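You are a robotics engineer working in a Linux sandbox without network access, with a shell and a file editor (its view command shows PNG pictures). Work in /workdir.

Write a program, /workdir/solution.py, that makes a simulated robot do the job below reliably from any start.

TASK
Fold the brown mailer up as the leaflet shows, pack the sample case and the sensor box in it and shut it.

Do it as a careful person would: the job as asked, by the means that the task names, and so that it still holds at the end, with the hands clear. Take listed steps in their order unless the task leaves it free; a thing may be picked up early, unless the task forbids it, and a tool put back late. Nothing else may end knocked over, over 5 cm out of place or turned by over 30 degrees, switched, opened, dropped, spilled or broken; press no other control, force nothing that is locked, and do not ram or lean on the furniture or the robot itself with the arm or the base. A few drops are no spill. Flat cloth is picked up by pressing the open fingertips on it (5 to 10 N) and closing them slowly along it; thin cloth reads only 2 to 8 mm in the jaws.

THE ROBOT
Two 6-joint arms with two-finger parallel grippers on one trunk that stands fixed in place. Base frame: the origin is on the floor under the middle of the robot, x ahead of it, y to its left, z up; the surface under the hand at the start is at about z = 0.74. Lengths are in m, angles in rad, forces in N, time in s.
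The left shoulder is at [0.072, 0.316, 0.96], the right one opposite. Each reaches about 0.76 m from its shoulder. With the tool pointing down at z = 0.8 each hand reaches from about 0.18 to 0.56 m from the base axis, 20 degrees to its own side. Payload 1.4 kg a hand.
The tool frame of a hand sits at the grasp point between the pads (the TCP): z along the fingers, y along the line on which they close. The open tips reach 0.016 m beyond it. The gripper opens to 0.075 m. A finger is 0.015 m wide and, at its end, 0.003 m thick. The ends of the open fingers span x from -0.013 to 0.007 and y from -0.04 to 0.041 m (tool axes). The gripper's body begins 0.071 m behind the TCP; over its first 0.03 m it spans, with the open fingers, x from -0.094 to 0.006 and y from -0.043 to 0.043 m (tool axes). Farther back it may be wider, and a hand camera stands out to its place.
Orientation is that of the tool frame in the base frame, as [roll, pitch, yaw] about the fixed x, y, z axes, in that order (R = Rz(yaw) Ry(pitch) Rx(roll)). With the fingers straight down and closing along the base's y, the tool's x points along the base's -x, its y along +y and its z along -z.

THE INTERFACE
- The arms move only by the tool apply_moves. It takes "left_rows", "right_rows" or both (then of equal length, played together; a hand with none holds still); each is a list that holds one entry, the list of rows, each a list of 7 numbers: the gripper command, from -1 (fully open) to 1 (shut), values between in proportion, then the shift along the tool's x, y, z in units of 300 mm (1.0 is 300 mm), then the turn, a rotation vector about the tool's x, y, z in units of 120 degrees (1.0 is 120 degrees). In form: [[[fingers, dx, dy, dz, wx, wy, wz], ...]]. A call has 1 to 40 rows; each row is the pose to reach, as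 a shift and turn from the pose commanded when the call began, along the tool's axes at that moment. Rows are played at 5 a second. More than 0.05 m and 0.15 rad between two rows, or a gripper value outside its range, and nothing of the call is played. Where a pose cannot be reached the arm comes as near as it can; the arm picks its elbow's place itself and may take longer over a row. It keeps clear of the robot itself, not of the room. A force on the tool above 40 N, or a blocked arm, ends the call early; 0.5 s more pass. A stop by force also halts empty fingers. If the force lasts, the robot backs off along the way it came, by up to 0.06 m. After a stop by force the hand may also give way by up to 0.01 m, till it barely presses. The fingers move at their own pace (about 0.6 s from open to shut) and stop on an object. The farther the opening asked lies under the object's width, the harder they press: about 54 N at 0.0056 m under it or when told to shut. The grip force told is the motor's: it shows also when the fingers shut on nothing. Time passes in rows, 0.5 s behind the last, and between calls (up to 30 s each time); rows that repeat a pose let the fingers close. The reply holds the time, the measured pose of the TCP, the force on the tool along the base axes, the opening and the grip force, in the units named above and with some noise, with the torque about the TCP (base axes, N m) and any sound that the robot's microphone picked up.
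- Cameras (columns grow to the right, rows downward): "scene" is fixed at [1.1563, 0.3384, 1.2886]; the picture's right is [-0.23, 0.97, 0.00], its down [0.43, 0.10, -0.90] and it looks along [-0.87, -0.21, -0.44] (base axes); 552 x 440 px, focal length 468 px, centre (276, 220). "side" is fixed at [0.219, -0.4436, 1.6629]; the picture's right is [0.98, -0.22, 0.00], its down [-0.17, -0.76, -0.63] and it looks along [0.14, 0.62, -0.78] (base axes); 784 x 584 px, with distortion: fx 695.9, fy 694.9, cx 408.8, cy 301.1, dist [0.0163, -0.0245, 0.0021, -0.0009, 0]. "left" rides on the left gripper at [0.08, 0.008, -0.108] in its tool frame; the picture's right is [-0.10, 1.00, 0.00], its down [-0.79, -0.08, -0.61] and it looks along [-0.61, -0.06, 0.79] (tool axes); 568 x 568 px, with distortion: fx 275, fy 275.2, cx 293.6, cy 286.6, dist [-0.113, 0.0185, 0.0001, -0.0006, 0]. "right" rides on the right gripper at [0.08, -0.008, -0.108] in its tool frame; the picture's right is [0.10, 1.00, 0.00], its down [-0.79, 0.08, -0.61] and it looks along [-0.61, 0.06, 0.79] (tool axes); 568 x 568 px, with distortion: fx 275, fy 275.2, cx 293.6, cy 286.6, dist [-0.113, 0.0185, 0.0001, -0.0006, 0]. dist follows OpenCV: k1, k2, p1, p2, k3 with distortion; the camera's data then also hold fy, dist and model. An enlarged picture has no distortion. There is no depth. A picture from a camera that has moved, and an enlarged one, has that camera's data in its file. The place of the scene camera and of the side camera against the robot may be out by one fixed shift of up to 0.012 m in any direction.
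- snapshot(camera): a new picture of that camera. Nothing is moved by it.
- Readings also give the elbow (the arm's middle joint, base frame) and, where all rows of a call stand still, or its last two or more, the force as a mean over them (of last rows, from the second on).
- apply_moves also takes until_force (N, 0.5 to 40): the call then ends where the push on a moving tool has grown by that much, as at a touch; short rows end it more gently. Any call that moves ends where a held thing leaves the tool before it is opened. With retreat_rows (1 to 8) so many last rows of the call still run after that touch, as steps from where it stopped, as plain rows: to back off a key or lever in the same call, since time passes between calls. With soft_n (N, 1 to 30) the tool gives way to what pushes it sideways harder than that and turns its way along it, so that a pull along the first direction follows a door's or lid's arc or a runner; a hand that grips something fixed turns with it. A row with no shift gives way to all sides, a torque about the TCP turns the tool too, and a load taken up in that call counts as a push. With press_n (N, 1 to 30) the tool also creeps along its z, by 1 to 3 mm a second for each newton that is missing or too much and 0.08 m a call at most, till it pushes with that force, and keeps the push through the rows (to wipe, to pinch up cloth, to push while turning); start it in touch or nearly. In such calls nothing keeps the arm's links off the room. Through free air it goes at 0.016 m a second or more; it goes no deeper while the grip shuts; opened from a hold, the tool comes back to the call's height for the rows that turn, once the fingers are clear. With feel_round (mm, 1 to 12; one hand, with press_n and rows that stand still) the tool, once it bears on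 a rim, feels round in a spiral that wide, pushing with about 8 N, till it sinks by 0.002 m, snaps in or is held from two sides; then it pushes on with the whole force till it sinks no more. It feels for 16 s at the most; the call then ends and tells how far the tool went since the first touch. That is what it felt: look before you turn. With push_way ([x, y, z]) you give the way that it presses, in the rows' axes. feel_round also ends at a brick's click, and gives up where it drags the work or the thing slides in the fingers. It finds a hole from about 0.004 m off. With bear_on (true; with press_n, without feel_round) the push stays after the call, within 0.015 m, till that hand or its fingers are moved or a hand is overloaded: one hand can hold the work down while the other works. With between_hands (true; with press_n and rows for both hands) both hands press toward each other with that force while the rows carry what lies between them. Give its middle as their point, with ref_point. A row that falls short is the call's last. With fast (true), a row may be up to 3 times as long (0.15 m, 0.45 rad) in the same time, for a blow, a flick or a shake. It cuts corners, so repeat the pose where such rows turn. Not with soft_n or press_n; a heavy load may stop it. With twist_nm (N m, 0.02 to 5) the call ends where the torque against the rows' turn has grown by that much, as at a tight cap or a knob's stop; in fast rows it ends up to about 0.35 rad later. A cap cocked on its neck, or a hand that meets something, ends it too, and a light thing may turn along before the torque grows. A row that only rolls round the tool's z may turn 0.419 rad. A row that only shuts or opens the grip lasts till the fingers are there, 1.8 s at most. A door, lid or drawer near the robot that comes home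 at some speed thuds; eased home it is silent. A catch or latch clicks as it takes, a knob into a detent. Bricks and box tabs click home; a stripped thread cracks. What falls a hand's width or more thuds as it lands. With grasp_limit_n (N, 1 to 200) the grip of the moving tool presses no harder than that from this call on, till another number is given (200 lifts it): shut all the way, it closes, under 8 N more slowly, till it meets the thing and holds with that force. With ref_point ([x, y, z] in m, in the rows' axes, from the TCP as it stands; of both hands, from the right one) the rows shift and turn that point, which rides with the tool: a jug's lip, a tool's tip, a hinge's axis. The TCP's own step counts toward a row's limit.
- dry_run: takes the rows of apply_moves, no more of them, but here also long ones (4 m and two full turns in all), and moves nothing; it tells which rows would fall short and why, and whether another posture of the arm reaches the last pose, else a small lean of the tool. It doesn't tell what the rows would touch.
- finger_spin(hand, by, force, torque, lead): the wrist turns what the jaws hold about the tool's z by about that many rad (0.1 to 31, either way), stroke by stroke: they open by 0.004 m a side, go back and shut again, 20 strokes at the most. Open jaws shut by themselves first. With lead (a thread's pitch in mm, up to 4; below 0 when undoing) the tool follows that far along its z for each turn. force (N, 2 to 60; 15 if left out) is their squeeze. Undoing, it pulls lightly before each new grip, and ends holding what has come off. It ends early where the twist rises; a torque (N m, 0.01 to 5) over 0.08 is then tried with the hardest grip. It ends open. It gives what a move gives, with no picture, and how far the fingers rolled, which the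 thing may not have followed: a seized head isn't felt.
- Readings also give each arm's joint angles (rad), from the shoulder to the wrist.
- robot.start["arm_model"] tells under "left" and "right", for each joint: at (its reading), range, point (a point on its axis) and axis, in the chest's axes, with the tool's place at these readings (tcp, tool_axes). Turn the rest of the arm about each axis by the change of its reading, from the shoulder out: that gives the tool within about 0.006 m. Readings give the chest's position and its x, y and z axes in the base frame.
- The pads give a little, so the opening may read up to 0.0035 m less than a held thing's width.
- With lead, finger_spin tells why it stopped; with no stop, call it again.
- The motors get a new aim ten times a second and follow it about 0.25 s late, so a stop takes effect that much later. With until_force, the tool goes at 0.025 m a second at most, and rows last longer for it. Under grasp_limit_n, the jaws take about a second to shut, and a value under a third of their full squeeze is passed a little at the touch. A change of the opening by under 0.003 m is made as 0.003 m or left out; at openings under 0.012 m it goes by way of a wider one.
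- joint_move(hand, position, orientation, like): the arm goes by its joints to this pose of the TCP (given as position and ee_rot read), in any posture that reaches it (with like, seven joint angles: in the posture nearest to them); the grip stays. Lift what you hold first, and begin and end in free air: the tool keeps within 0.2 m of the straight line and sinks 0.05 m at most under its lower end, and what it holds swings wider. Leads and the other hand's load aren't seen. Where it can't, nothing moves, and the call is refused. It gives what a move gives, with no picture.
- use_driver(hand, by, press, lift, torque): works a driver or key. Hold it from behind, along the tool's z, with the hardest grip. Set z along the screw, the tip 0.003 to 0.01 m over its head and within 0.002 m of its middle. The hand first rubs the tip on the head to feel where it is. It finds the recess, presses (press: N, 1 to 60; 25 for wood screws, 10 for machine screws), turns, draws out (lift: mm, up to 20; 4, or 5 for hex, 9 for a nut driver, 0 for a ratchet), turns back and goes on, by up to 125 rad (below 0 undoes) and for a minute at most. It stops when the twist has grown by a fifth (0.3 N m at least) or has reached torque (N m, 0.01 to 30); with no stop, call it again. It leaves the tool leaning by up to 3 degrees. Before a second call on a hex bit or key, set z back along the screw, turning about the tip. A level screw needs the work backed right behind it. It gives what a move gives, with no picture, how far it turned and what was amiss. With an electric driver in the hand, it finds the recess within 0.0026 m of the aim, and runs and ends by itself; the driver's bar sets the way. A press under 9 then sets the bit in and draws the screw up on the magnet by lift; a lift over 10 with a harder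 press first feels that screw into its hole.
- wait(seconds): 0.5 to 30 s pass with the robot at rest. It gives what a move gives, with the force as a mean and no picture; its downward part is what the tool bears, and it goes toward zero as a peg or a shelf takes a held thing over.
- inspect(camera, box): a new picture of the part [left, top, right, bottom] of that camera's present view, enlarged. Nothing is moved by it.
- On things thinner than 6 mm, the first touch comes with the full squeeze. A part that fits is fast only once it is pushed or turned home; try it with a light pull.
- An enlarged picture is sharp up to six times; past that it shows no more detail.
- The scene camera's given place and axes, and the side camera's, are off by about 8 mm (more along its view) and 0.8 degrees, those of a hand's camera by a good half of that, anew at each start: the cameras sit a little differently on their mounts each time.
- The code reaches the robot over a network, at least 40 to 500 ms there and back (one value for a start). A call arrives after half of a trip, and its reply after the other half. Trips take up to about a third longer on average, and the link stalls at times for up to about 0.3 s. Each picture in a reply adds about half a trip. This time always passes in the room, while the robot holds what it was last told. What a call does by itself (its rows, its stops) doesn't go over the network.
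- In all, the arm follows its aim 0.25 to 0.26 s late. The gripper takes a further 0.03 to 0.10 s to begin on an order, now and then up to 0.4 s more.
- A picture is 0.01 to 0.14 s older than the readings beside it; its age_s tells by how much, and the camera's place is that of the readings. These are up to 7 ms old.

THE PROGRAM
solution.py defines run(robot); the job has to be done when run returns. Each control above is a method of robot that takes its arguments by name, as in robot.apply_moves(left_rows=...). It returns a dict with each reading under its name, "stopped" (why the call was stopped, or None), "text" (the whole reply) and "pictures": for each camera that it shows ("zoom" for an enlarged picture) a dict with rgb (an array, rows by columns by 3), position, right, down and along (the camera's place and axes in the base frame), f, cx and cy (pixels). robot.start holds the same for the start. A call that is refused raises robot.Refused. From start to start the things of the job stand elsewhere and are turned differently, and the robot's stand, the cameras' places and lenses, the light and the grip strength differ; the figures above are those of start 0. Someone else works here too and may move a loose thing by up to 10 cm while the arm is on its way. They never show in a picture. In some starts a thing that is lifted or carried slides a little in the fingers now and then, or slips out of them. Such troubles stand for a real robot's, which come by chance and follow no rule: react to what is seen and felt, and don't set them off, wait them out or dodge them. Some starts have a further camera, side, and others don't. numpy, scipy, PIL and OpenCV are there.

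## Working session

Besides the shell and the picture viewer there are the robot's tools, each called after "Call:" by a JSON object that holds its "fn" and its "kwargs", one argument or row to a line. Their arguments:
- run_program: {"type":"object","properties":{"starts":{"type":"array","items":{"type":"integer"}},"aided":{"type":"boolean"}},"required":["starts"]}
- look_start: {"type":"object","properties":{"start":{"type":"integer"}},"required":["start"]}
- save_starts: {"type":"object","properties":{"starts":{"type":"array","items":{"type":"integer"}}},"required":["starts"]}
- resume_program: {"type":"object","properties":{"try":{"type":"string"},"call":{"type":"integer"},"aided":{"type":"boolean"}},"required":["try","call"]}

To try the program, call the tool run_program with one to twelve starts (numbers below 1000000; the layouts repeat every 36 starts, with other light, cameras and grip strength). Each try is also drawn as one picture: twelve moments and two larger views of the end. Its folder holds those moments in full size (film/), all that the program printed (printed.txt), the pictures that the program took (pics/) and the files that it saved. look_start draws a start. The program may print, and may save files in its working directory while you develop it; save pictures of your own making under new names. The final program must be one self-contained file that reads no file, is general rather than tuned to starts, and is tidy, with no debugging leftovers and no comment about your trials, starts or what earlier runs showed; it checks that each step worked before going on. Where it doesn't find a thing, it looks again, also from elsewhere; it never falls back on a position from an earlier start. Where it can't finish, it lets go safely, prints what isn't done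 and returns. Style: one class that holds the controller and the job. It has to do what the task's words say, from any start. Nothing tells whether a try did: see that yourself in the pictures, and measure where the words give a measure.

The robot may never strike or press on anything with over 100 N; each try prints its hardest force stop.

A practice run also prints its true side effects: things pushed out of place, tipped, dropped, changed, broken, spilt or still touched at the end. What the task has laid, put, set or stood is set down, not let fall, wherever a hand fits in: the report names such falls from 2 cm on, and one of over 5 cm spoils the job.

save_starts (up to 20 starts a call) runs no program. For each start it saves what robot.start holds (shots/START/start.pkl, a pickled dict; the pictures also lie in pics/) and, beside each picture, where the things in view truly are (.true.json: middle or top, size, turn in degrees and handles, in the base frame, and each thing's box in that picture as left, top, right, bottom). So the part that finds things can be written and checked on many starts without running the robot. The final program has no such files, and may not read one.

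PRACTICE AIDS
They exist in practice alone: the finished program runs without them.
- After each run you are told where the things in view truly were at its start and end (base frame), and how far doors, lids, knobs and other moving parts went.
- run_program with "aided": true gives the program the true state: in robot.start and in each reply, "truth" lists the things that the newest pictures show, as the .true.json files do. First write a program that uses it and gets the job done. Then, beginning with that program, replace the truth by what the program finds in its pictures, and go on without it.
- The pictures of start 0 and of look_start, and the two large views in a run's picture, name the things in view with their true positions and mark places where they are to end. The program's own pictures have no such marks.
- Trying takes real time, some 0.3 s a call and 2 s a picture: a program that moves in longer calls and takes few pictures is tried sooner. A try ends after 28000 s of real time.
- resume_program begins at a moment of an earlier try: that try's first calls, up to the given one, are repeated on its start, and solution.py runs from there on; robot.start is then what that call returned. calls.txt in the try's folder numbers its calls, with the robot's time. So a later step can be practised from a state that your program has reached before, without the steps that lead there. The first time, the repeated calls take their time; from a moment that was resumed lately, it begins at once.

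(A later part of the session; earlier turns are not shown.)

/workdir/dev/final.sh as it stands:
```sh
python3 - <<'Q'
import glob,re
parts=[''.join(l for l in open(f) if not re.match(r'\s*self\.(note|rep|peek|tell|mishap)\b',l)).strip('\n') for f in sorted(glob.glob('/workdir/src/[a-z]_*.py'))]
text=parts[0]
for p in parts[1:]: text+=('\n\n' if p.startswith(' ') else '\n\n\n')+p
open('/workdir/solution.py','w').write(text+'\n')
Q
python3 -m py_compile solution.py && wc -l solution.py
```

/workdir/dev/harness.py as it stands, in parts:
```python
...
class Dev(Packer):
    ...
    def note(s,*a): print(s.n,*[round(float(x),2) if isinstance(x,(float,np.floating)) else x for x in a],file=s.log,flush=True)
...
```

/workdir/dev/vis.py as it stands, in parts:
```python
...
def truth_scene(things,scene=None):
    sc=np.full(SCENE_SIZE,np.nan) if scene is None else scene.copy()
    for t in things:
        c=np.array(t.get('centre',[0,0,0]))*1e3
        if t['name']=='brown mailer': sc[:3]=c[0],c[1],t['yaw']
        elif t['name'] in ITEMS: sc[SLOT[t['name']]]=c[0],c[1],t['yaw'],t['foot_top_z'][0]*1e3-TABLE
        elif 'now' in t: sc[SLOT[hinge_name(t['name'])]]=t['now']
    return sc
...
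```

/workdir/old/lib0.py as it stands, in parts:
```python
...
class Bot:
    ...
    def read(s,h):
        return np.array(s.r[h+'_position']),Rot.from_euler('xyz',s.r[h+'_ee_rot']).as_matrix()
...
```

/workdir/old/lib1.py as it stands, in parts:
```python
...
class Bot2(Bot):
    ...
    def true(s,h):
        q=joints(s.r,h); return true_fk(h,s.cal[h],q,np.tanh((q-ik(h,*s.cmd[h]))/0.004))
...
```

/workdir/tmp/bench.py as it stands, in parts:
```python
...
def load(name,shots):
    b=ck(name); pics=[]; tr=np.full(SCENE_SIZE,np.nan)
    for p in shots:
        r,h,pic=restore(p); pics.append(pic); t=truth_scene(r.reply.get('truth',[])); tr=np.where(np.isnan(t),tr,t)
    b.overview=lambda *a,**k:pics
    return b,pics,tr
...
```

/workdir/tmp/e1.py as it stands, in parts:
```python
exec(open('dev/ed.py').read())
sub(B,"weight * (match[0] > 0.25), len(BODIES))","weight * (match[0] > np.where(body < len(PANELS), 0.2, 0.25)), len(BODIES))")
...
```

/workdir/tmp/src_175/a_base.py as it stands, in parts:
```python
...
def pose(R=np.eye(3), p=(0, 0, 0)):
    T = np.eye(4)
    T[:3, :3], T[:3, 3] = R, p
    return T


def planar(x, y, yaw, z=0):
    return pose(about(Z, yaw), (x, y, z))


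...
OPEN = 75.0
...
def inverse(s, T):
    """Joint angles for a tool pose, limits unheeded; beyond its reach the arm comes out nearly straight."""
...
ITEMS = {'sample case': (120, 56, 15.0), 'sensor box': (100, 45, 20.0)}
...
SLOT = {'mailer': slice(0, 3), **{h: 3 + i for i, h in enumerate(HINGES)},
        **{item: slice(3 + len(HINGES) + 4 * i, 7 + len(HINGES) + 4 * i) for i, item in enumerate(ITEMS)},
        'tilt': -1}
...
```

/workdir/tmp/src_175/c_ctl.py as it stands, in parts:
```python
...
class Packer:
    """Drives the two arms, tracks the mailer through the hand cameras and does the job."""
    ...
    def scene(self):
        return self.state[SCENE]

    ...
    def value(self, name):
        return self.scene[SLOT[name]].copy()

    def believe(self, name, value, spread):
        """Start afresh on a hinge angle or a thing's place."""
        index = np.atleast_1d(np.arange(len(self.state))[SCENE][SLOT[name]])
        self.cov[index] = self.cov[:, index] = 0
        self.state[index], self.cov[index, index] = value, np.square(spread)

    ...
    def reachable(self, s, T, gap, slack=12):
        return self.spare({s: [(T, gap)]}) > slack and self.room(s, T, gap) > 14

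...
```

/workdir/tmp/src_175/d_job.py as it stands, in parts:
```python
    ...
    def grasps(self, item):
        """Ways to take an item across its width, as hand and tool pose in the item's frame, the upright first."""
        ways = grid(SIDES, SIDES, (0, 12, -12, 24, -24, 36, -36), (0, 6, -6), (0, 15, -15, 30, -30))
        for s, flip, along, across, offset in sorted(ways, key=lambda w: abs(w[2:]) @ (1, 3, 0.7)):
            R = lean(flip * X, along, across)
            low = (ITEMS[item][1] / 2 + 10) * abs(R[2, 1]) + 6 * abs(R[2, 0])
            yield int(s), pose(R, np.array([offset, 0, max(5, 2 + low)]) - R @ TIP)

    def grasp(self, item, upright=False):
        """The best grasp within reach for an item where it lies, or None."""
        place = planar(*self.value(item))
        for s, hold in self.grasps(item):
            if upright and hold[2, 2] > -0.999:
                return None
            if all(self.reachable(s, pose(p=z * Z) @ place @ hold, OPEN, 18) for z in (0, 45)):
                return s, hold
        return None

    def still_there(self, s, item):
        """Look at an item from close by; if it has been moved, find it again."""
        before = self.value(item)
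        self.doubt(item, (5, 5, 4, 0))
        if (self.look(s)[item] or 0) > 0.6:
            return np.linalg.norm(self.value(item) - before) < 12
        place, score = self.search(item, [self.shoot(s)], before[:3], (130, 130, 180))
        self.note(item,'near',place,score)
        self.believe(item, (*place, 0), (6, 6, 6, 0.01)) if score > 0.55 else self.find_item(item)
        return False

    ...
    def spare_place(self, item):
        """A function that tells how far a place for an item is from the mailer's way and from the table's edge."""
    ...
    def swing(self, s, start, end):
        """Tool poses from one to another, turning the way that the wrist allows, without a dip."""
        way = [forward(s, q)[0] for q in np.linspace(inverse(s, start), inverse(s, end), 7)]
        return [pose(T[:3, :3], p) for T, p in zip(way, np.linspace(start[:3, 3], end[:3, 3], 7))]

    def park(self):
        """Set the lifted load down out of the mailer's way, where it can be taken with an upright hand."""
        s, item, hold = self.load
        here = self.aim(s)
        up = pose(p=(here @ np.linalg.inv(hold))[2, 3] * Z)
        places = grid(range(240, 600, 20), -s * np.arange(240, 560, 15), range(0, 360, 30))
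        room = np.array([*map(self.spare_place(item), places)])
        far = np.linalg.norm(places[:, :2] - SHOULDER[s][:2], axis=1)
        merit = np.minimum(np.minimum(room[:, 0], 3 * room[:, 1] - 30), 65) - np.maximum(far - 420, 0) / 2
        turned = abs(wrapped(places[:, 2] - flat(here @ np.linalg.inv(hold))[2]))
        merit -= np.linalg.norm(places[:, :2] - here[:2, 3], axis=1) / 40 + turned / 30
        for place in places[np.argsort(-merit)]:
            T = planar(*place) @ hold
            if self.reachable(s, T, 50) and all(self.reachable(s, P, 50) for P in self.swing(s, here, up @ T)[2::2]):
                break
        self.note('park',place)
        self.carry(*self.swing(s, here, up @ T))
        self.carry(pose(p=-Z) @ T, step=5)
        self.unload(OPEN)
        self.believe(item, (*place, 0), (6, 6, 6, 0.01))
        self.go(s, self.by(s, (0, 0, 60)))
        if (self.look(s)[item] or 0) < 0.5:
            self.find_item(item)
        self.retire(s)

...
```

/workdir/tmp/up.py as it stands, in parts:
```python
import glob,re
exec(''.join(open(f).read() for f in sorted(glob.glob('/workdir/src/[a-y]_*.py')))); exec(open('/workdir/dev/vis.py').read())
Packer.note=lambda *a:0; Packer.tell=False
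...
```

```bash
cd /workdir; python3 - <<'Q'
exec(open('dev/ed.py').read())
p='src/d_job.py'; t=open(p).read()
old=t[t.index("    def grasp(self, item, upright=False):"):t.index("    def still_there(self")]
new='''    def grasp(self, item, upright=False, place=None, slack=18):
        """The best grasp within reach for an item at a place, by default where it lies, or None."""
        T = planar(*(self.value(item) if place is None else place))
        for s, hold in self.grasps(item):
            if upright and hold[2, 2] > -0.999:
                return None
            if all(self.reachable(s, pose(p=z * Z) @ T @ hold, OPEN, slack) for z in (0, 45)):
                return s, hold
        return None

'''
t=t.replace(old,new)
old=t[t.index("        for place in places[np.argsort(-merit)]:"):t.index("        self.note('park',place)")]
new='''        ranked = places[np.argsort(-merit)]
        offers = list(itertools.islice(filter(within_reach, ranked), 40)) or ranked[:1]
        place = next((offer for offer in offers if self.grasp(item, True, offer, 26)), offers[0])
        T = planar(*place) @ hold
'''
t=t.replace(old,new)
old='''where it can be taken with an upright hand."""
        s, item, hold = self.load
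'''
new='''where it can be taken with an upright hand."""
        def within_reach(place):
            T = planar(*place) @ hold
            return self.reachable(s, T, 50) and all(self.reachable(s, P, 50) for P in self.swing(s, here, up @ T)[2::2])

        s, item, hold = self.load
'''
assert old in t
t=t.replace(old,new)
open(p,'w').write(t)
Q
diff -u tmp/src_175/d_job.py src/d_job.py; grep -n "TABLE_CELLS" src/*.py | head; grep -n "def table_map" -A16 src/b_see.py; grep -n "def aim" -A6 src/c_ctl.py; grep -h "park\|depth" runs/170_start*/log.txt runs/174_start*/log.txt | cut -c1-100 | head -60
```

```text
--- tmp/src_175/d_job.py	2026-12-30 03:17:37.116175872 +0000
+++ src/d_job.py	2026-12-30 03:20:32.418502763 +0000
@@ -132,13 +132,13 @@
             low = (ITEMS[item][1] / 2 + 10) * abs(R[2, 1]) + 6 * abs(R[2, 0])
             yield int(s), pose(R, np.array([offset, 0, max(5, 2 + low)]) - R @ TIP)
 
-    def grasp(self, item, upright=False):
-        """The best grasp within reach for an item where it lies, or None."""
-        place = planar(*self.value(item))
+    def grasp(self, item, upright=False, place=None, slack=18):
+        """The best grasp within reach for an item at a place, by default where it lies, or None."""
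+        T = planar(*(self.value(item) if place is None else place))
         for s, hold in self.grasps(item):
             if upright and hold[2, 2] > -0.999:
                 return None
-            if all(self.reachable(s, pose(p=z * Z) @ place @ hold, OPEN, 18) for z in (0, 45)):
+            if all(self.reachable(s, pose(p=z * Z) @ T @ hold, OPEN, slack) for z in (0, 45)):
                 return s, hold
         return None
 
@@ -260,6 +260,10 @@
 
     def park(self):
         """Set the lifted load down out of the mailer's way, where it can be taken with an upright hand."""
+        def within_reach(place):
+            T = planar(*place) @ hold
+            return self.reachable(s, T, 50) and all(self.reachable(s, P, 50) for P in self.swing(s, here, up @ T)[2::2])
+
         s, item, hold = self.load
         here = self.aim(s)
         up = pose(p=(here @ np.linalg.inv(hold))[2, 3] * Z)
@@ -269,10 +273,10 @@
         merit = np.minimum(np.minimum(room[:, 0], 3 * room[:, 1] - 30), 65) - np.maximum(far - 420, 0) / 2
         turned = abs(wrapped(places[:, 2] - flat(here @ np.linalg.inv(hold))[2]))
         merit -= np.linalg.norm(places[:, :2] - here[:2, 3], axis=1) / 40 + turned / 30
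-        for place in places[np.argsort(-merit)]:
-            T = planar(*place) @ hold
-            if self.reachable(s, T, 50) and all(self.reachable(s, P, 50) for P in self.swing(s, here, up @ T)[2::2]):
-                break
+        ranked = places[np.argsort(-merit)]
+        offers = list(itertools.islice(filter(within_reach, ranked), 40)) or ranked[:1]
+        place = next((offer for offer in offers if self.grasp(item, True, offer, 26)), offers[0])
+        T = planar(*place) @ hold
         self.note('park',place)
         self.carry(*self.swing(s, here, up @ T))
         self.carry(pose(p=-Z) @ T, step=5)
src/b_see.py:205:TABLE_CELLS = grid(range(100, 900, 8), range(-720, 720, 8), [0]).reshape(100, 180, 3)
src/b_see.py:209:    return (points[..., 1::-1] - TABLE_CELLS[0, 0, 1::-1]) / 8
src/b_see.py:214:    (white, seen), (card, _) = (shade(views, colour, TABLE_CELLS) for colour in ('white', 'card'))
src/d_job.py:74:        x, y, _ = TABLE_CELLS.transpose(2, 0, 1)
212:def table_map(views, blank_pose):
213-    """For each cell, how far it lies inside the free table top; the blank and small things do not count."""
214-    (white, seen), (card, _) = (shade(views, colour, TABLE_CELLS) for colour in ('white', 'card'))
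215-    covered = np.zeros(seen.shape, 'u1')
216-    cv2.fillConvexPoly(covered, cv2.convexHull(np.rint(table_cell(carried(blank_pose, OUTLINE))).astype('i4')), 1)
217-    card = card * (1 - cv2.dilate(covered, np.ones((9, 9), 'u1')))
218-    beyond = cv2.morphologyEx((white + card > 0.4 * seen - 0.01).astype('u1'), cv2.MORPH_CLOSE, np.ones((3, 3), 'u1'))
219-    _, labels, stats, _ = cv2.connectedComponentsWithStats(beyond)
220-    beyond &= stats[labels, cv2.CC_STAT_AREA] > 220
221-    return 8 * cv2.distanceTransform(1 - beyond, cv2.DIST_L2, 5)
222-
223-
224-def marks(thing, scene):
225-    """Points of a thing with the colour they should show (weight above 0) or should not."""
226-    if thing == 'sample case':
227-        rim = np.vstack([grid((-54, 0, 54), (-22, 22), [15]), grid((-54, 0, 54), (-14, 14), [15])])
228-        return [(rim, 'blue', 0.6), (grid((15, 30, 45), (-12, 12), [19]), 'red', 0.4)]
57:    def aim(self, s):
58-        """Where the tool is meant to be."""
59-        return pose(p=-self.trim[s]) @ actual(s, self.state[FLAWS[s]], self.motors[s], self.heading[s], self.push[s])
60-
61-    def joints(self, s):
62-        """The joint angles that the arm is truly meant to have."""
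63-        return inverse(s, self.aim(s))
--
342:    def aim_anew(self, s):
343-        """After a stop or a pose that it could not reach, tell the robot outright where the hand belongs."""
344-        R, p = self.sent[s][:3, :3], self.sent[s][:3, 3]
345-        angles = np.arctan2(R[2, 1], R[2, 2]), -np.arcsin(R[2, 0]), np.arctan2(R[1, 0], R[0, 0])
346-        try:
347-            self.reply = self.robot.joint_move(hand=NAME[s], position=((p + TABLE * Z) / 1000).tolist(),
348-                                               orientation=list(map(float, angles)),
36 depth 752.0
41 park [ 460. -390.  240.]
36 depth 752.0
41 park [440. 480. 180.]
52 park [ 440. -390.   60.]
34 depth 768.0
39 park [ 360. -360.    0.]
34 depth 752.0
42 park [ 460. -375.  210.]grep: runs/170_start*/log.txt: No such file or directory
```

```bash
cd /workdir; ls runs/174_start263 | head -30; ls shots | tr '\n' ' '; echo; cat dev/harness.py | head -80; python3 -c "
import json,glob
f=sorted(glob.glob('shots/*/pics/*scene.true.json')+glob.glob('shots/*/*scene.true.json'))[0]; print(f); d=json.load(open(f)); print([ (t['name'],t.get('centre'),t.get('size'),t.get('yaw')) for t in (d if isinstance(d,list) else d['things']) if 'centre' in t][:30])"
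```

```text
calls.txt
clear_away58.pkl
crease105.pkl
crease124.pkl
crease135.pkl
crease178.pkl
crease197.pkl
crease75.pkl
crease_blank137.pkl
film
film.png
fold_tray371.pkl
latch341.pkl
latch369.pkl
log.txt
looks
mishap227.pkl
pics
printed.txt
solution.py
stand_walls319.pkl
survey36.pkl
tray.pkl
0 1 10 11 12 13 14 15 16 17 18 19 2 20 21 22 23 24 25 26 27 28 29 3 30 31 32 33 34 35 4 5 6 7 8 9 

# ================= development harness (not part of the final program)
import pickle,os,time,traceback,json
np.set_printoptions(precision=1,suppress=True,linewidth=200)
def hinge_name(n):
    n=n.replace('brown mailer ',''); s=1 if n.startswith('right') else -1
    for k,v in (('tuck flap','flap'),('wing',('wing',s)),('lid','lid'),('front ear',('front ear',s)),('back ear',('back ear',s)),('outer',('outer',s)),('top',('ridge',s)),('inner',('inner',s)),('front wall','front'),('back wall','back')):
        if k in n: return v
def short(n): return n[:5] if isinstance(n,str) else 'rl'[n[1]<0]+''.join(w[0] for w in n[0].split())
def truth_scene(things,scene=None):
    sc=np.full(SCENE_SIZE,np.nan) if scene is None else scene.copy()
    for t in things:
        c=np.array(t.get('centre',[0,0,0]))*1e3
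        if t['name']=='brown mailer': sc[:3]=c[0],c[1],t['yaw']
        elif t['name'] in ITEMS: sc[SLOT[t['name']]]=c[0],c[1],t['yaw'],t['foot_top_z'][0]*1e3-TABLE
        elif 'now' in t: sc[SLOT[hinge_name(t['name'])]]=t['now']
    return sc
class Spy:
    def __init__(s,robot,dev): s.robot=robot; s.dev=dev; s.start=robot.start; s.Refused=robot.Refused
    def __getattr__(s,name):
        def call(**k):
            d=s.dev; d.n+=1; r=getattr(s.robot,name)(**k)
            for l in r['text'].split('\n'):
                if l.startswith(('stopped','heard','left hand','right hand')): d.note('   >',l[:200])
            d.truth=r.get('truth',[])
            return r
        return call
class Dev(Packer):
    def __init__(s,robot):
        s.log=open('log.txt','a'); s.n=0; s.told={}; s.bias=None; s.tell=True
        s.robot=Spy(robot,s)
        if not FROM: Packer.__init__(s,s.robot)
    def note(s,*a): print(s.n,*[round(float(x),2) if isinstance(x,(float,np.floating)) else x for x in a],file=s.log,flush=True)
    def save(s,name):
        d={k:v for k,v in s.__dict__.items() if k not in('robot','log','views','skip')}; d['reply']={k:v for k,v in s.reply.items() if k!='pictures'}
        pickle.dump(d,open(f'{name}.pkl','wb')); s.note('CHECKPOINT',name,'t',s.reply['clock'],'real %.0f'%(time.time()-T0),'cpu %.0f'%time.process_time())
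    def shoot(s,h):
        p=Packer.shoot(s,h); p['dev']=d=dict(h=h,n=s.n,reply=dict({k:v for k,v in s.reply.items() if k!='pictures'},truth=s.truth),pic={k:v for k,v in p.items() if k not in('light','tint','card','clear','votes','rgb','white','red','blue','green','hand','stance')},jpg=cv2.imencode('.png',p['rgb'])[1],**{k:pickle.loads(pickle.dumps(getattr(s,k))) for k in('state','cov','sent','push','grey','motors','gap','heading','mount')})
        os.makedirs('looks',exist_ok=True); pickle.dump(d,open(f'looks/{s.n:04d}.pkl','wb')); return p
    def look(s,h,*g,picture=None,**k):
        picture=picture or s.shoot(h); c0=s.camera(picture); b0=s.box; d=picture['dev']; d.update(state=s.state.copy(),cov=s.cov.copy(),guesses=g,kw=k); s.shot=d['reply']
        seen=Packer.look(s,h,*g,picture=picture,**k); d.update(after=s.state.copy()); pickle.dump(d,open(f'looks/{d["n"]:04d}.pkl','wb'))
        tr=truth_scene(s.shot.get('truth',[])); sc=s.scene; txt=[]
        tip=lambda c,b:carried(np.linalg.inv(b)@c@np.linalg.inv(s.mount[h]),TIP)
        txt.append(f'd{tip(s.camera(picture),s.box)-tip(c0,b0)} box{sc[:3]}')
        if np.isfinite(tr[0]):
            e=sc[:3]-tr[:3]; e[2]=wrapped(e[2]); txt.append(f'e{e}')
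        for n in HINGES:
            i=SLOT[n]; bad=abs(sc[i]-tr[i])>3
            if bad or abs(sc[i]-s.told.get(n,0))>2.5: txt.append(f'{short(n)}={sc[i]:.0f}'+(f'!{tr[i]:.0f}' if bad else '')+(f'({seen[n]:.1f})' if seen[n] is not None else '(-)')); s.told[n]=sc[i]
        if abs(sc[-1])>1: txt.append('TILT%.0f'%sc[-1])
        for n in ITEMS:
            i=SLOT[n]
            if sc[i][0]>0 and seen[n] is not None and (np.linalg.norm(sc[i]-s.told.get(n,0))>1.5):
                e=(sc[i]-tr[i])[:3]; e[2]=wrapped(e[2],180); txt.append(f'{short(n)}{sc[i][:3]}({seen[n]:.1f})'+(f'e{e}' if np.isfinite(e[0]) else '')); s.told[n]=sc[i].copy()
        s.note('look',NAME[h][0],'%.2f'%seen['mailer'],*txt); return seen
    def play(s,rows,options):
        n=len(rows[min(rows)]); worst={}
        for k in range(n):
            A={h:balls(h,inverse(h,rows[h][k][0] if h in rows else s.sent[h]),rows[h][k][1] if h in rows else s.gap[h]) for h in SIDES}
            worst['arms']=min(worst.get('arms',99),from_arm(A[1],A[-1])+4)
            for h in rows: worst['body']=min(worst.get('body',99),from_body(h,A[h])); worst['limit']=min(worst.get('limit',99),1000*leeway(inverse(h,rows[h][k][0]))+1)
        bad={k:round(v) for k,v in worst.items() if v<10}
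        if bad: s.note('TIGHT',[NAME[h] for h in rows],bad)
        stack=[f.name for f in traceback.extract_stack()]
        due=False
        for stage in set(stack)&set(INJECT or ()):
            INJECT[stage]-=1; due=INJECT[stage]==0
        if due:
            s.note('INJECTED',[f for f in stack[stack.index('work'):] if f not in('f','attempt','go','move','play','work')] if 'work' in stack else stack[-6:])
            Packer.play(s,{h:way[:max(1,len(way)//2)] for h,way in rows.items()},options)
            Packer.play(s,{h:[(s.read_pose(h),s.gap[h])]*2 for h in SIDES},{})
            s.adrift=set(); raise RuntimeError('injected')
        try: Packer.play(s,rows,options)
        except RuntimeError:
            for h in rows: s.note('STOP of',n,NAME[h][0],'last',np.degrees(inverse(h,rows[h][-1][0])),'read',np.degrees(s.read_joints(h)),'off',between(s.read_pose(h),rows[h][-1][0])[:3])
            raise
    def route(s,h,goal,gap):
        r=Packer.route(s,h,goal,gap)
        if r[1]>5: s.note('ROUTE lacks',NAME[h],r[1])
shots/0/pics/000_scene.true.json
[('brown mailer', [0.276, 0.125, 0.741], [0.216, 0.133, 0.003], -59.0), ('sample case', [0.415, 0.515, 0.749], [0.12, 0.056, 0.019], 140.0), ('sensor box', [0.397, -0.258, 0.75], [0.1, 0.045, 0.02], -43.0), ('brown mailer left inner wall', [0.166, 0.307, 0.741], None, None), ('brown mailer left wall top', [0.184, 0.276, 0.741], None, None), ('brown mailer left back ear', [0.29, 0.291, 0.741], None, None), ('brown mailer left lid wing', [0.383, 0.331, 0.741], None, None), ('brown mailer left outer wall', [0.203, 0.246, 0.741], None, None), ('brown mailer right inner wall', [0.385, -0.057, 0.741], None, None), ('brown mailer right front ear', [0.262, -0.041, 0.741], None, None), ('brown mailer left front ear', [0.122, 0.19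, 0.741], None, None), ('brown mailer right wall top', [0.367, -0.027, 0.741], None, None), ('brown mailer right outer wall', [0.349, 0.004, 0.741], None, None)]
```

```bash
cd /workdir; cat > tmp/pk.py <<'Q'
import glob,re,json
exec(''.join(open(f).read() for f in sorted(glob.glob('/workdir/src/[a-y]_*.py')))); exec(open('/workdir/dev/vis.py').read())
Packer.tell=False
class M(Packer):
    def note(s,*a): pass
    def aim(s,h): return s.here if s.load and s.load[0]==h else Packer.aim(s,h)
    def joints(s,h): return inverse(h,Packer.aim(s,h))
    def carry(s,*a,**k): pass
    def unload(s,g): s.load=None
    def go(s,*a,**k): pass
    def look(s,h): return dict.fromkeys(ITEMS,1)
    def retire(s,h): pass
cps=sorted(glob.glob('runs/17[34]_start*/survey*.pkl'))
for n in range(36):
    d=json.load(open(f'shots/{n}/pics/000_scene.true.json')); things=d if isinstance(d,list) else d['things']
    b=M.__new__(M); b.__dict__.update(pickle.load(open(cps[n%len(cps)],'rb')))
    tr=truth_scene(things); b.believe('mailer',tr[:3],(1,1,1))
    out=[]
    for item in ITEMS:
        if np.isfinite(tr[SLOT[item]][0]): b.believe(item,(*tr[SLOT[item]][:3],0),(1,1,1,.01))
    for least,item in itertools.product((35,15),ITEMS):
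        if b.spare_place(item)(b.value(item))[0]<least or not b.grasp(item,upright=True):
            way=b.grasp(item)
            if way is None: out.append(item[:4]+' rake'); continue
            t=time.time(); b.load=way[0],item,way[1]; b.here=pose(p=30*Z)@planar(*b.value(item))@way[1]; b.park()
            out.append('%s%d %s room %s up %s %.1fs'%(item[:4],least,b.value(item)[:3].round().astype(int),np.round(b.spare_place(item)(b.value(item))).astype(int),bool(b.grasp(item,True,slack=26)),time.time()-t))
    print(n,' | '.join(out))
Q
time python3 tmp/pk.py > tmp/pk_new.txt; sed -e "s#/workdir/src/#/workdir/tmp/src_175/#" -e "s/,slack=26//" tmp/pk.py > tmp/pk_old.py; python3 tmp/pk_old.py > tmp/pk_old.txt; paste -d'\n' tmp/pk_old.txt tmp/pk_new.txt | cut -c1-200
```

```text
0 sens35 [ 400 -375  330] room [66 76] up True 2.1s
0 sens35 [ 400 -375  330] room [66 76] up True 3.3s
1 sens35 [ 460 -360  180] room [72 58] up True 5.0s
1 sens35 [ 460 -360  180] room [72 58] up True 6.0s
2 samp35 [460 390  30] room [ 71 155] up True 1.2s | sens35 [ 460 -390  240] room [ 71 103] up True 1.2s
2 samp35 [460 390  30] room [ 71 155] up True 2.1s | sens35 [ 460 -390  240] room [ 71 103] up True 2.1s
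3 sens35 [ 440 -390  270] room [75 56] up True 5.2s
3 sens35 [ 440 -390  270] room [75 56] up True 6.4s
4 
4 
5 samp35 [460 390  30] room [ 71 150] up True 1.6s | sens35 [ 460 -390  120] room [ 71 100] up True 1.6s
5 samp35 [460 390  30] room [ 71 150] up True 2.5s | sens35 [ 460 -390  120] room [ 71 100] up True 2.5s
6 samp35 [420 495 270] room [ 67 151] up True 2.8s | sens35 [ 320 -390   60] room [71 48] up True 2.9s
6 samp35 [420 495 270] room [ 67 151] up True 3.8s | sens35 [ 320 -390   60] room [71 48] up True 3.9s
7 samp35 [440 465 300] room [ 67 123] up True 2.1s | sens35 [ 460 -360  180] room [72 58] up True 2.1s
7 samp35 [440 465 300] room [ 67 123] up True 3.2s | sens35 [ 460 -360  180] room [72 58] up True 3.1s
8 samp35 [400 540 180] room [71 93] up True 7.0s | sens rake | sens rake
8 samp35 [400 540 180] room [71 93] up True 8.0s | sens rake | sens rake
9 samp35 [440 480 180] room [ 76 144] up True 1.7s | sens35 [ 460 -375  210] room [67 76] up True 1.8s
9 samp35 [440 480 180] room [ 76 144] up True 2.7s | sens35 [ 460 -375  210] room [67 76] up True 2.9s
10 sens35 [ 380 -360  180] room [72 58] up True 1.6s
10 sens35 [ 380 -360  180] room [72 58] up True 2.5s
11 samp35 [440 480 180] room [ 72 129] up True 1.6s | sens35 [ 440 -390   60] room [ 71 100] up True 1.6s
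11 samp35 [440 480 180] room [ 72 129] up True 2.5s | sens35 [ 440 -390   60] room [ 71 100] up True 2.6s
12 sens35 [ 360 -390   90] room [75 56] up True 2.8s
12 sens35 [ 360 -390   90] room [75 56] up True 3.5s
13 samp rake | sens35 [ 460 -390  120] room [ 71 100] up True 1.4s | samp rake
13 samp rake | sens35 [ 460 -390  120] room [ 71 100] up True 2.3s | samp rake
14 samp35 [460 405 330] room [ 65 142] up True 1.3s | sens35 [ 460 -390  300] room [ 71 100] up True 1.2s
14 samp35 [460 405 330] room [ 65 142] up True 2.0s | sens35 [ 460 -390  300] room [ 71 100] up True 2.1s
15 sens35 [ 460 -390  180] room [66 84] up True 1.1s
15 sens35 [ 460 -390  180] room [66 84] up True 2.3s
16 sens35 [ 320 -360  180] room [72 42] up True 1.5s
16 sens35 [ 320 -360  180] room [72 42] up True 2.5s
17 sens35 [ 460 -390  240] room [ 71 100] up True 1.2s
17 sens35 [ 460 -390  240] room [ 71 100] up True 2.0s
18 sens35 [ 320 -375  210] room [66 38] up True 2.2s
18 sens35 [ 320 -375  210] room [66 38] up True 3.4s
19 sens35 [ 380 -360  180] room [72 58] up True 1.4s
19 sens35 [ 380 -360  180] room [72 58] up True 3.2s
20 samp35 [320 525  60] room [123  37] up True 1.2s
20 samp35 [320 525  60] room [123  37] up True 2.4s
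21 samp35 [460 420 240] room [ 74 190] up True 1.9s | sens35 [ 280 -360  180] room [72 98] up True 1.9s
21 samp35 [460 420 240] room [ 74 190] up True 2.8s | sens35 [ 280 -360  180] room [72 98] up True 3.0s
22 samp35 [440 465   0] room [111 113] up True 1.7s | sens35 [ 460 -375   30] room [ 67 124] up True 1.7s
22 samp35 [440 465   0] room [111 113] up True 2.5s | sens35 [ 460 -375   30] room [ 67 124] up True 2.5s
23 sens35 [ 460 -375   30] room [ 67 124] up True 5.4s
23 sens35 [ 460 -375   30] room [ 67 124] up True 6.0s
24 samp35 [360 360   0] room [66 72] up True 5.3s
24 samp35 [360 360   0] room [66 72] up True 6.5s
25 sens35 [ 400 -360  180] room [72 58] up True 3.7s
25 sens35 [ 400 -360  180] room [72 58] up True 4.4s
26 
26 
27 samp35 [380 390 210] room [71 86] up True 7.0s | sens35 [ 460 -360  180] room [ 69 114] up True 7.1s
27 samp35 [380 390 210] room [71 86] up True 7.7s | sens35 [ 460 -360  180] room [ 69 114] up True 8.3s
28 samp35 [340 480 180] room [101  36] up True 1.7s | sens35 [ 460 -360  180] room [72 58] up True 1.6s
28 samp35 [340 480 180] room [101  36] up True 2.6s | sens35 [ 460 -360  180] room [72 58] up True 2.8s
29 
29 
30 samp35 [440 465   0] room [ 75 195] up True 1.6s | sens35 [ 460 -390  240] room [71 52] up True 1.6s
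30 samp35 [440 465   0] room [ 75 195] up True 2.5s | sens35 [ 460 -390  240] room [71 52] up True 2.4s
31 samp35 [460 390 150] room [ 73 133] up True 0.9s
31 samp35 [460 390 150] room [ 73 133] up True 1.7s
32 
32 
33 samp35 [460 405  60] room [ 74 178] up True 0.9s | sens35 [ 320 -375  210] room [66 38] up True 0.9s
33 samp35 [460 405  60] room [ 74 178] up True 1.8s | sens35 [ 320 -375  210] room [66 38] up True 1.8s
34 sens35 [ 460 -360    0] room [72 58] up True 3.7s
34 sens35 [ 460 -360    0] room [72 58] up True 4.8s
35 samp35 [460 360   0] room [ 67 157] up True 1.5s | sens35 [ 320 -375   30] room [66 38] up True 1.6s
35 samp35 [460 360   0] room [ 67 157] up True 2.4s | sens35 [ 320 -375   30] room [66 38] up True 2.6s
real	2m39.072s
user	2m30.034s
sys	0m0.201s
```

```bash
cd /workdir; python3 - <<'Q'
t=open('tmp/pk.py').read()
t=t[:t.index("for n in range(36)")]+'''
d=json.load(open('shots/28/pics/000_scene.true.json')); things=d if isinstance(d,list) else d['things']
for c in cps[:5]:
    b=M.__new__(M); b.__dict__.update(pickle.load(open(c,'rb')))
    for mailer in (truth_scene(things)[:3],(370,0,-90)):
        b.believe('mailer',mailer,(1,1,1)); item='sample case'; b.believe(item,(240,480,180,0),(1,1,1,.01)); out=[]
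        for k in range(2):
            way=b.grasp(item,True) or b.grasp(item)
            if way[1][2,2]<=-0.999: out.append('upright'); break
            b.load=way[0],item,way[1]; b.here=pose(p=30*Z)@planar(*b.value(item))@way[1]; b.park(); out.append((b.value(item)[:3].round(),np.round(b.spare_place(item)(b.value(item)))))
        print(c,out)
'''
open('tmp/pk2.py','w').write(t)
Q
python3 tmp/pk2.py; sh dev/final.sh; awk 'length>120' solution.py; grep -nE "self\.(note|rep|peek|tell|mishap)" solution.py; diff tmp/final_175.py solution.py
```

```text
runs/173_start263/survey34.pkl [(array([340., 480., 180.]), array([101.,  44.])), 'upright']
runs/173_start263/survey34.pkl [(array([340., 480., 180.]), array([187.,  44.])), 'upright']
runs/173_start264/survey34.pkl [(array([340., 480., 180.]), array([101.,  36.])), 'upright']
runs/173_start264/survey34.pkl [(array([340., 480., 180.]), array([187.,  36.])), 'upright']
runs/173_start266/survey34.pkl [(array([320., 510., 180.]), array([130.,  32.])), 'upright']
runs/173_start266/survey34.pkl [(array([320., 510., 180.]), array([217.,  32.])), 'upright']
runs/173_start268/survey41.pkl [(array([240., 495., 180.]), array([115.,  52.])), 'upright']
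runs/173_start268/survey41.pkl [(array([240., 495., 180.]), array([202.,  52.])), 'upright']
runs/173_start269/survey34.pkl [(array([340., 540., 180.]), array([161.,  36.])), 'upright']
runs/173_start269/survey34.pkl [(array([340., 540., 180.]), array([247.,  36.])), 'upright']
2361 solution.py
656:        self.robot, self.reply = robot, robot.start
660:        self.mount = {s: np.linalg.inv(self.sent[s]) @ mounted(self.reply['pictures'][NAME[s]]) for s in SIDES}
679:        roll, pitch, yaw = self.reply[NAME[s] + '_ee_rot']
681:                    1000 * np.array(self.reply[NAME[s] + '_position']) - TABLE * Z)
684:        return np.delete(self.reply[NAME[s] + '_joint angles'], 2)
687:        return np.clip(1000 * self.reply[NAME[s] + '_finger_gap'], 0, OPEN)
864:        return (np.linalg.norm(self.push[s]) > 17 and np.linalg.norm(self.reply[NAME[s] + '_force']) < 10
889:            self.reply = self.robot.apply_moves(**{NAME[s] + '_rows': [batch[s]] for s in rows}, **options)
890:            text, stopped = self.reply['text'], self.reply['stopped']
984:            self.reply = self.robot.joint_move(hand=NAME[s], position=((p + TABLE * Z) / 1000).tolist(),
986:                                               like=list(map(float, self.reply[NAME[s] + '_joint angles'])))
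1966:            if self.read_gap(s) < 9.8 and self.reply[NAME[s] + '_finger_force'] < 25:
1287,1289c1287,1289
<     def grasp(self, item, upright=False):
<         """The best grasp within reach for an item where it lies, or None."""
<         place = planar(*self.value(item))
---
>     def grasp(self, item, upright=False, place=None, slack=18):
>         """The best grasp within reach for an item at a place, by default where it lies, or None."""
>         T = planar(*(self.value(item) if place is None else place))
1293c1293
<             if all(self.reachable(s, pose(p=z * Z) @ place @ hold, OPEN, 18) for z in (0, 45)):
---
>             if all(self.reachable(s, pose(p=z * Z) @ T @ hold, OPEN, slack) for z in (0, 45)):
1411a1412,1415
>         def within_reach(place):
>             T = planar(*place) @ hold
>             return self.reachable(s, T, 50) and all(self.reachable(s, P, 50) for P in self.swing(s, here, up @ T)[2::2])
> 
1421,1424c1425,1428
<         for place in places[np.argsort(-merit)]:
<             T = planar(*place) @ hold
<             if self.reachable(s, T, 50) and all(self.reachable(s, P, 50) for P in self.swing(s, here, up @ T)[2::2]):
<                 break
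---
>         ranked = places[np.argsort(-merit)]
>         offers = list(itertools.islice(filter(within_reach, ranked), 40)) or ranked[:1]
>         place = next((offer for offer in offers if self.grasp(item, True, offer, 26)), offers[0])
>         T = planar(*place) @ hold
```

Call:
{"fn": "run_program", "kwargs": {
  "starts": [287,288,289,290,291,292,293,294,295,296,297,316]
}}

```text
start 287: the program ran to its end; ended at 958 s after 409 calls; force stops 0; side effects: none; picture: runs/176_start287/film.png
truly, at the start (base frame, m): brown mailer middle [0.27, 0.041, 0.741], turned -77.0 degrees; sample case middle [0.529, 0.268, 0.749], turned 15.0 degrees; brown mailer inside top [0.274, 0.042, 0.743], turned -77.0 degrees; sensor box middle [0.283, -0.339, 0.75], turned 29.0 degrees; brown mailer right wall top middle [0.31, -0.131, 0.741], turned to 0.0 degrees (shut 90.0, open 0.0); brown mailer right outer wall middle [0.302, -0.096, 0.741], turned to 0.0 degrees (shut 90.0, open 0.0); brown mailer right inner wall middle [0.318, -0.165, 0.741], turned to 0.0 degrees (shut 90.0, open 0.0); brown mailer right back ear middle [0.396, -0.068, 0.741], turned to 0.0 degrees (shut 90.0, open 0.0); brown mailer right front ear middle [0.205, -0.112, 0.741], turned to -0.0 degrees (shut 90.0, open 0.0); brown mailer back wall middle [0.367, 0.064, 0.741], turned to -0.0 degrees (shut 90.0, open 0.0); brown mailer front wall middle [0.174, 0.019, 0.741], turned to 0.0 degrees (shut 90.0, open 0.0); brown mailer right lid wing middle [0.49, -0.033, 0.741], turned to 0.0 degrees (shut 90.0, open 0.0); brown mailer left inner wall middle [0.223, 0.248, 0.741], turned to 0.0 degrees (shut 90.0, open 0.0); brown mailer lid middle [0.462, 0.085,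 0.741], turned to -0.0 degrees (shut 90.0, open 0.0); brown mailer left wall top middle [0.231, 0.214, 0.741], turned to 0.0 degrees (shut 90.0, open 0.0); brown mailer left back ear middle [0.335, 0.195, 0.741], turned to 0.0 degrees (shut 90.0, open 0.0)
truly, at the end (base frame, m): brown mailer middle [0.396, -0.004, 0.741], turned -87.0 degrees; brown mailer inside top [0.4, -0.004, 0.743], turned -87.0 degrees; sensor box middle [0.435, -0.013, 0.753], turned 95.0 degrees; brown mailer right wall top middle [0.401, -0.11, 0.806], turned to 93.0 degrees (shut 90.0, open 0.0); brown mailer left wall top middle [0.391, 0.101, 0.806], turned to 93.0 degrees (shut 90.0, open 0.0); brown mailer right outer wall middle [0.401, -0.113, 0.774], turned to 89.6 degrees (shut 90.0, open 0.0); brown mailer right front ear middle [0.364, -0.111, 0.773], turned to 89.6 degrees (shut 90.0, open 0.0); brown mailer right lid wing middle [0.401, -0.102, 0.78], turned to 89.1 degrees (shut 90.0, open 0.0); brown mailer right inner wall middle [0.401, -0.106, 0.774], turned to 86.3 degrees (shut 90.0, open 0.0); brown mailer left outer wall middle [0.391, 0.104, 0.774], turned to 89.6 degrees (shut 90.0, open 0.0); brown mailer right back ear middle [0.437, -0.108, 0.772], turned to 89.6 degrees (shut 90.0, open 0.0); brown mailer left lid wing middle [0.392, 0.093, 0.78], turned to 89.1 degrees (shut 90.0, open 0.0); brown mailer left inner wall middle [0.392, 0.097, 0.774], turned to 86.3 degrees (shut 90.0, open 0.0); brown mailer left front ear middle [0.355, 0.099, 0.773], turned to 89.6 degrees (shut 90.0, open 0.0); brown mailer left back ear middle [0.427, 0.102, 0.772], turned to 89.6 degrees (shut 90.0, open 0.0); brown mailer lid middle [0.397, -0.004, 0.804], turned to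 90.9 degrees (shut 90.0, open 0.0)
truly, parts that move: brown mailer right wall top turns from 90 (shut) to 0 (open) degrees: 0 at the start, 0 to 99 on the way, 93 at the end; brown mailer right outer wall turns from 90 (shut) to 0 (open) degrees: 0 at the start, 0 to 110.3 on the way, 89.6 at the end; brown mailer right inner wall turns from 90 (shut) to 0 (open) degrees: 0 at the start, 0 to 109.9 on the way, 86.3 at the end; brown mailer right back ear turns from 90 (shut) to 0 (open) degrees: 0 at the start, 0 to 128.1 on the way, 89.6 at the end; brown mailer right front ear turns from 90 (shut) to 0 (open) degrees: -0 at the start, -0 to 133.4 on the way, 89.6 at the end; brown mailer back wall turns from 90 (shut) to 0 (open) degrees: -0 at the start, -0 to 91.2 on the way, 91.2 at the end; brown mailer front wall turns from 90 (shut) to 0 (open) degrees: 0 at the start, 0 to 92 on the way, 89.2 at the end; brown mailer right lid wing turns from 90 (shut) to 0 (open) degrees: 0 at the start, 0 to 92.4 on the way, 89.1 at the end
The mailer is folded, packed and shut.

start 288: the program ran to its end; ended at 904 s after 391 calls; force stops 0; side effects: none; picture: runs/176_start288/film.png
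truly, at the start (base frame, m): brown mailer middle [0.276, 0.125, 0.741], turned -59.0 degrees; sample case middle [0.415, 0.515, 0.749], turned 140.0 degrees; brown mailer inside top [0.279, 0.127, 0.743], turned -59.0 degrees; sensor box middle [0.397, -0.258, 0.75], turned -43.0 degrees; brown mailer left back ear middle [0.29, 0.291, 0.741], turned to 0.0 degrees (shut 90.0, open 0.0); brown mailer left lid wing middle [0.383, 0.331, 0.741], turned to 0.0 degrees (shut 90.0, open 0.0); brown mailer left outer wall middle [0.203, 0.246, 0.741], turned to 0.0 degrees (shut 90.0, open 0.0); brown mailer back wall middle [0.361, 0.176, 0.741], turned to -0.0 degrees (shut 90.0, open 0.0); brown mailer left wall top middle [0.184, 0.276, 0.741], turned to 0.0 degrees (shut 90.0, open 0.0); brown mailer left inner wall middle [0.166, 0.307, 0.741], turned to 0.0 degrees (shut 90.0, open 0.0); brown mailer lid middle [0.444, 0.226, 0.741], turned to -0.0 degrees (shut 90.0, open 0.0); brown mailer tuck flap middle [0.524, 0.275, 0.741], turned to -0.0 degrees (shut 90.0, open 0.0); brown mailer left front ear middle [0.122, 0.19, 0.741], turned to -0.0 degrees (shut 90.0, open 0.0); brown mailer front wall middle [0.191, 0.074, 0.741], turned to 0.0 degrees (shut 90.0, open 0.0); brown mailer right lid wing middle [0.508, 0.123, 0.741], turned to 0.0 degrees (shut 90.0, open 0.0); brown mailer right back ear middle [0.429, 0.06, 0.741], turned to 0.0 degrees (shut 90.0, open 0.0)
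truly, at the end (base frame, m): brown mailer middle [0.398, -0.006, 0.741], turned -89.0 degrees; sample case middle [0.379, -0.009, 0.752], turned 93.0 degrees; sensor box middle [0.434, -0.012, 0.753], turned 92.0 degrees; brown mailer right wall top middle [0.4, -0.111, 0.806], turned to 94.0 degrees (shut 90.0, open 0.0); brown mailer left wall top middle [0.395, 0.1, 0.806], turned to 93.0 degrees (shut 90.0, open 0.0); brown mailer right outer wall middle [0.4, -0.114, 0.774], turned to 89.6 degrees (shut 90.0, open 0.0); brown mailer right front ear middle [0.363, -0.112, 0.773], turned to 89.6 degrees (shut 90.0, open 0.0); brown mailer right lid wing middle [0.4, -0.103, 0.78], turned to 89.1 degrees (shut 90.0, open 0.0); brown mailer right inner wall middle [0.4, -0.107, 0.774], turned to 85.4 degrees (shut 90.0, open 0.0); brown mailer left outer wall middle [0.395, 0.103, 0.774], turned to 89.6 degrees (shut 90.0, open 0.0); brown mailer left lid wing middle [0.395, 0.092, 0.78], turned to 89.1 degrees (shut 90.0, open 0.0); brown mailer right back ear middle [0.436, -0.11, 0.772], turned to 89.6 degrees (shut 90.0, open 0.0); brown mailer left inner wall middle [0.396, 0.096, 0.774], turned to 86.4 degrees (shut 90.0, open 0.0); brown mailer left back ear middle [0.431, 0.1, 0.772], turned to 89.6 degrees (shut 90.0, open 0.0); brown mailer lid middle [0.398, -0.006, 0.804], turned to 90.9 degrees (shut 90.0, open 0.0); brown mailer front wall middle [0.331, -0.007, 0.774], turned to 89.2 degrees (shut 90.0, open 0.0)
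truly, parts that move: brown mailer left back ear turns from 90 (shut) to 0 (open) degrees: 0 at the start, 0 to 129.4 on the way, 89.6 at the end; brown mailer left lid wing turns from 90 (shut) to 0 (open) degrees: 0 at the start, 0 to 94.5 on the way, 89.1 at the end; brown mailer left outer wall turns from 90 (shut) to 0 (open) degrees: 0 at the start, 0 to 110.4 on the way, 89.6 at the end; brown mailer back wall turns from 90 (shut) to 0 (open) degrees: -0 at the start, -0 to 92 on the way, 91.2 at the end; brown mailer left wall top turns from 90 (shut) to 0 (open) degrees: 0 at the start, 0 to 99.3 on the way, 93 at the end; brown mailer left inner wall turns from 90 (shut) to 0 (open) degrees: 0 at the start, 0 to 109.4 on the way, 86.4 at the end; brown mailer lid turns from 90 (shut) to 0 (open) degrees: -0 at the start, -0.7 to 90.9 on the way, 90.9 at the end; brown mailer tuck flap turns from 90 (shut) to 0 (open) degrees: -0 at the start, -0 to 126.4 on the way, 88.8 at the end
The mailer is folded, packed and shut.

start 289: the program ran to its end; ended at 963 s after 444 calls; force stops 0; side effects: none; picture: runs/176_start289/film.png
truly, at the start (base frame, m): brown mailer middle [0.411, 0.107, 0.741], turned 25.0 degrees; sample case middle [0.464, 0.479, 0.749], turned -102.0 degrees; brown mailer inside top [0.41, 0.11, 0.743], turned 25.0 degrees; sensor box middle [0.479, -0.228, 0.75], turned -177.0 degrees; brown mailer lid middle [0.327, 0.284, 0.741], turned to 0.0 degrees (shut 90.0, open 0.0); brown mailer back wall middle [0.369, 0.196, 0.741], turned to -0.0 degrees (shut 90.0, open 0.0); brown mailer left lid wing middle [0.217, 0.233, 0.741], turned to 0.0 degrees (shut 90.0, open 0.0); brown mailer tuck flap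 middle [0.286, 0.369, 0.741], turned to -0.0 degrees (shut 90.0, open 0.0); brown mailer left back ear middle [0.248, 0.137, 0.741], turned to 0.0 degrees (shut 90.0, open 0.0); brown mailer right lid wing middle [0.436, 0.337, 0.741], turned to 0.0 degrees (shut 90.0, open 0.0); brown mailer right back ear middle [0.491, 0.253, 0.741], turned to 0.0 degrees (shut 90.0, open 0.0); brown mailer left outer wall middle [0.284, 0.046, 0.741], turned to 0.0 degrees (shut 90.0, open 0.0); brown mailer left wall top middle [0.252, 0.03, 0.741], turned to 0.0 degrees (shut 90.0, open 0.0); brown mailer right outer wall middle [0.539, 0.167, 0.741], turned to 0.0 degrees (shut 90.0, open 0.0); brown mailer left inner wall middle [0.22, 0.015, 0.741], turned to 0.0 degrees (shut 90.0, open 0.0); brown mailer right wall top middle [0.571, 0.183, 0.741], turned to 0.0 degrees (shut 90.0, open 0.0)
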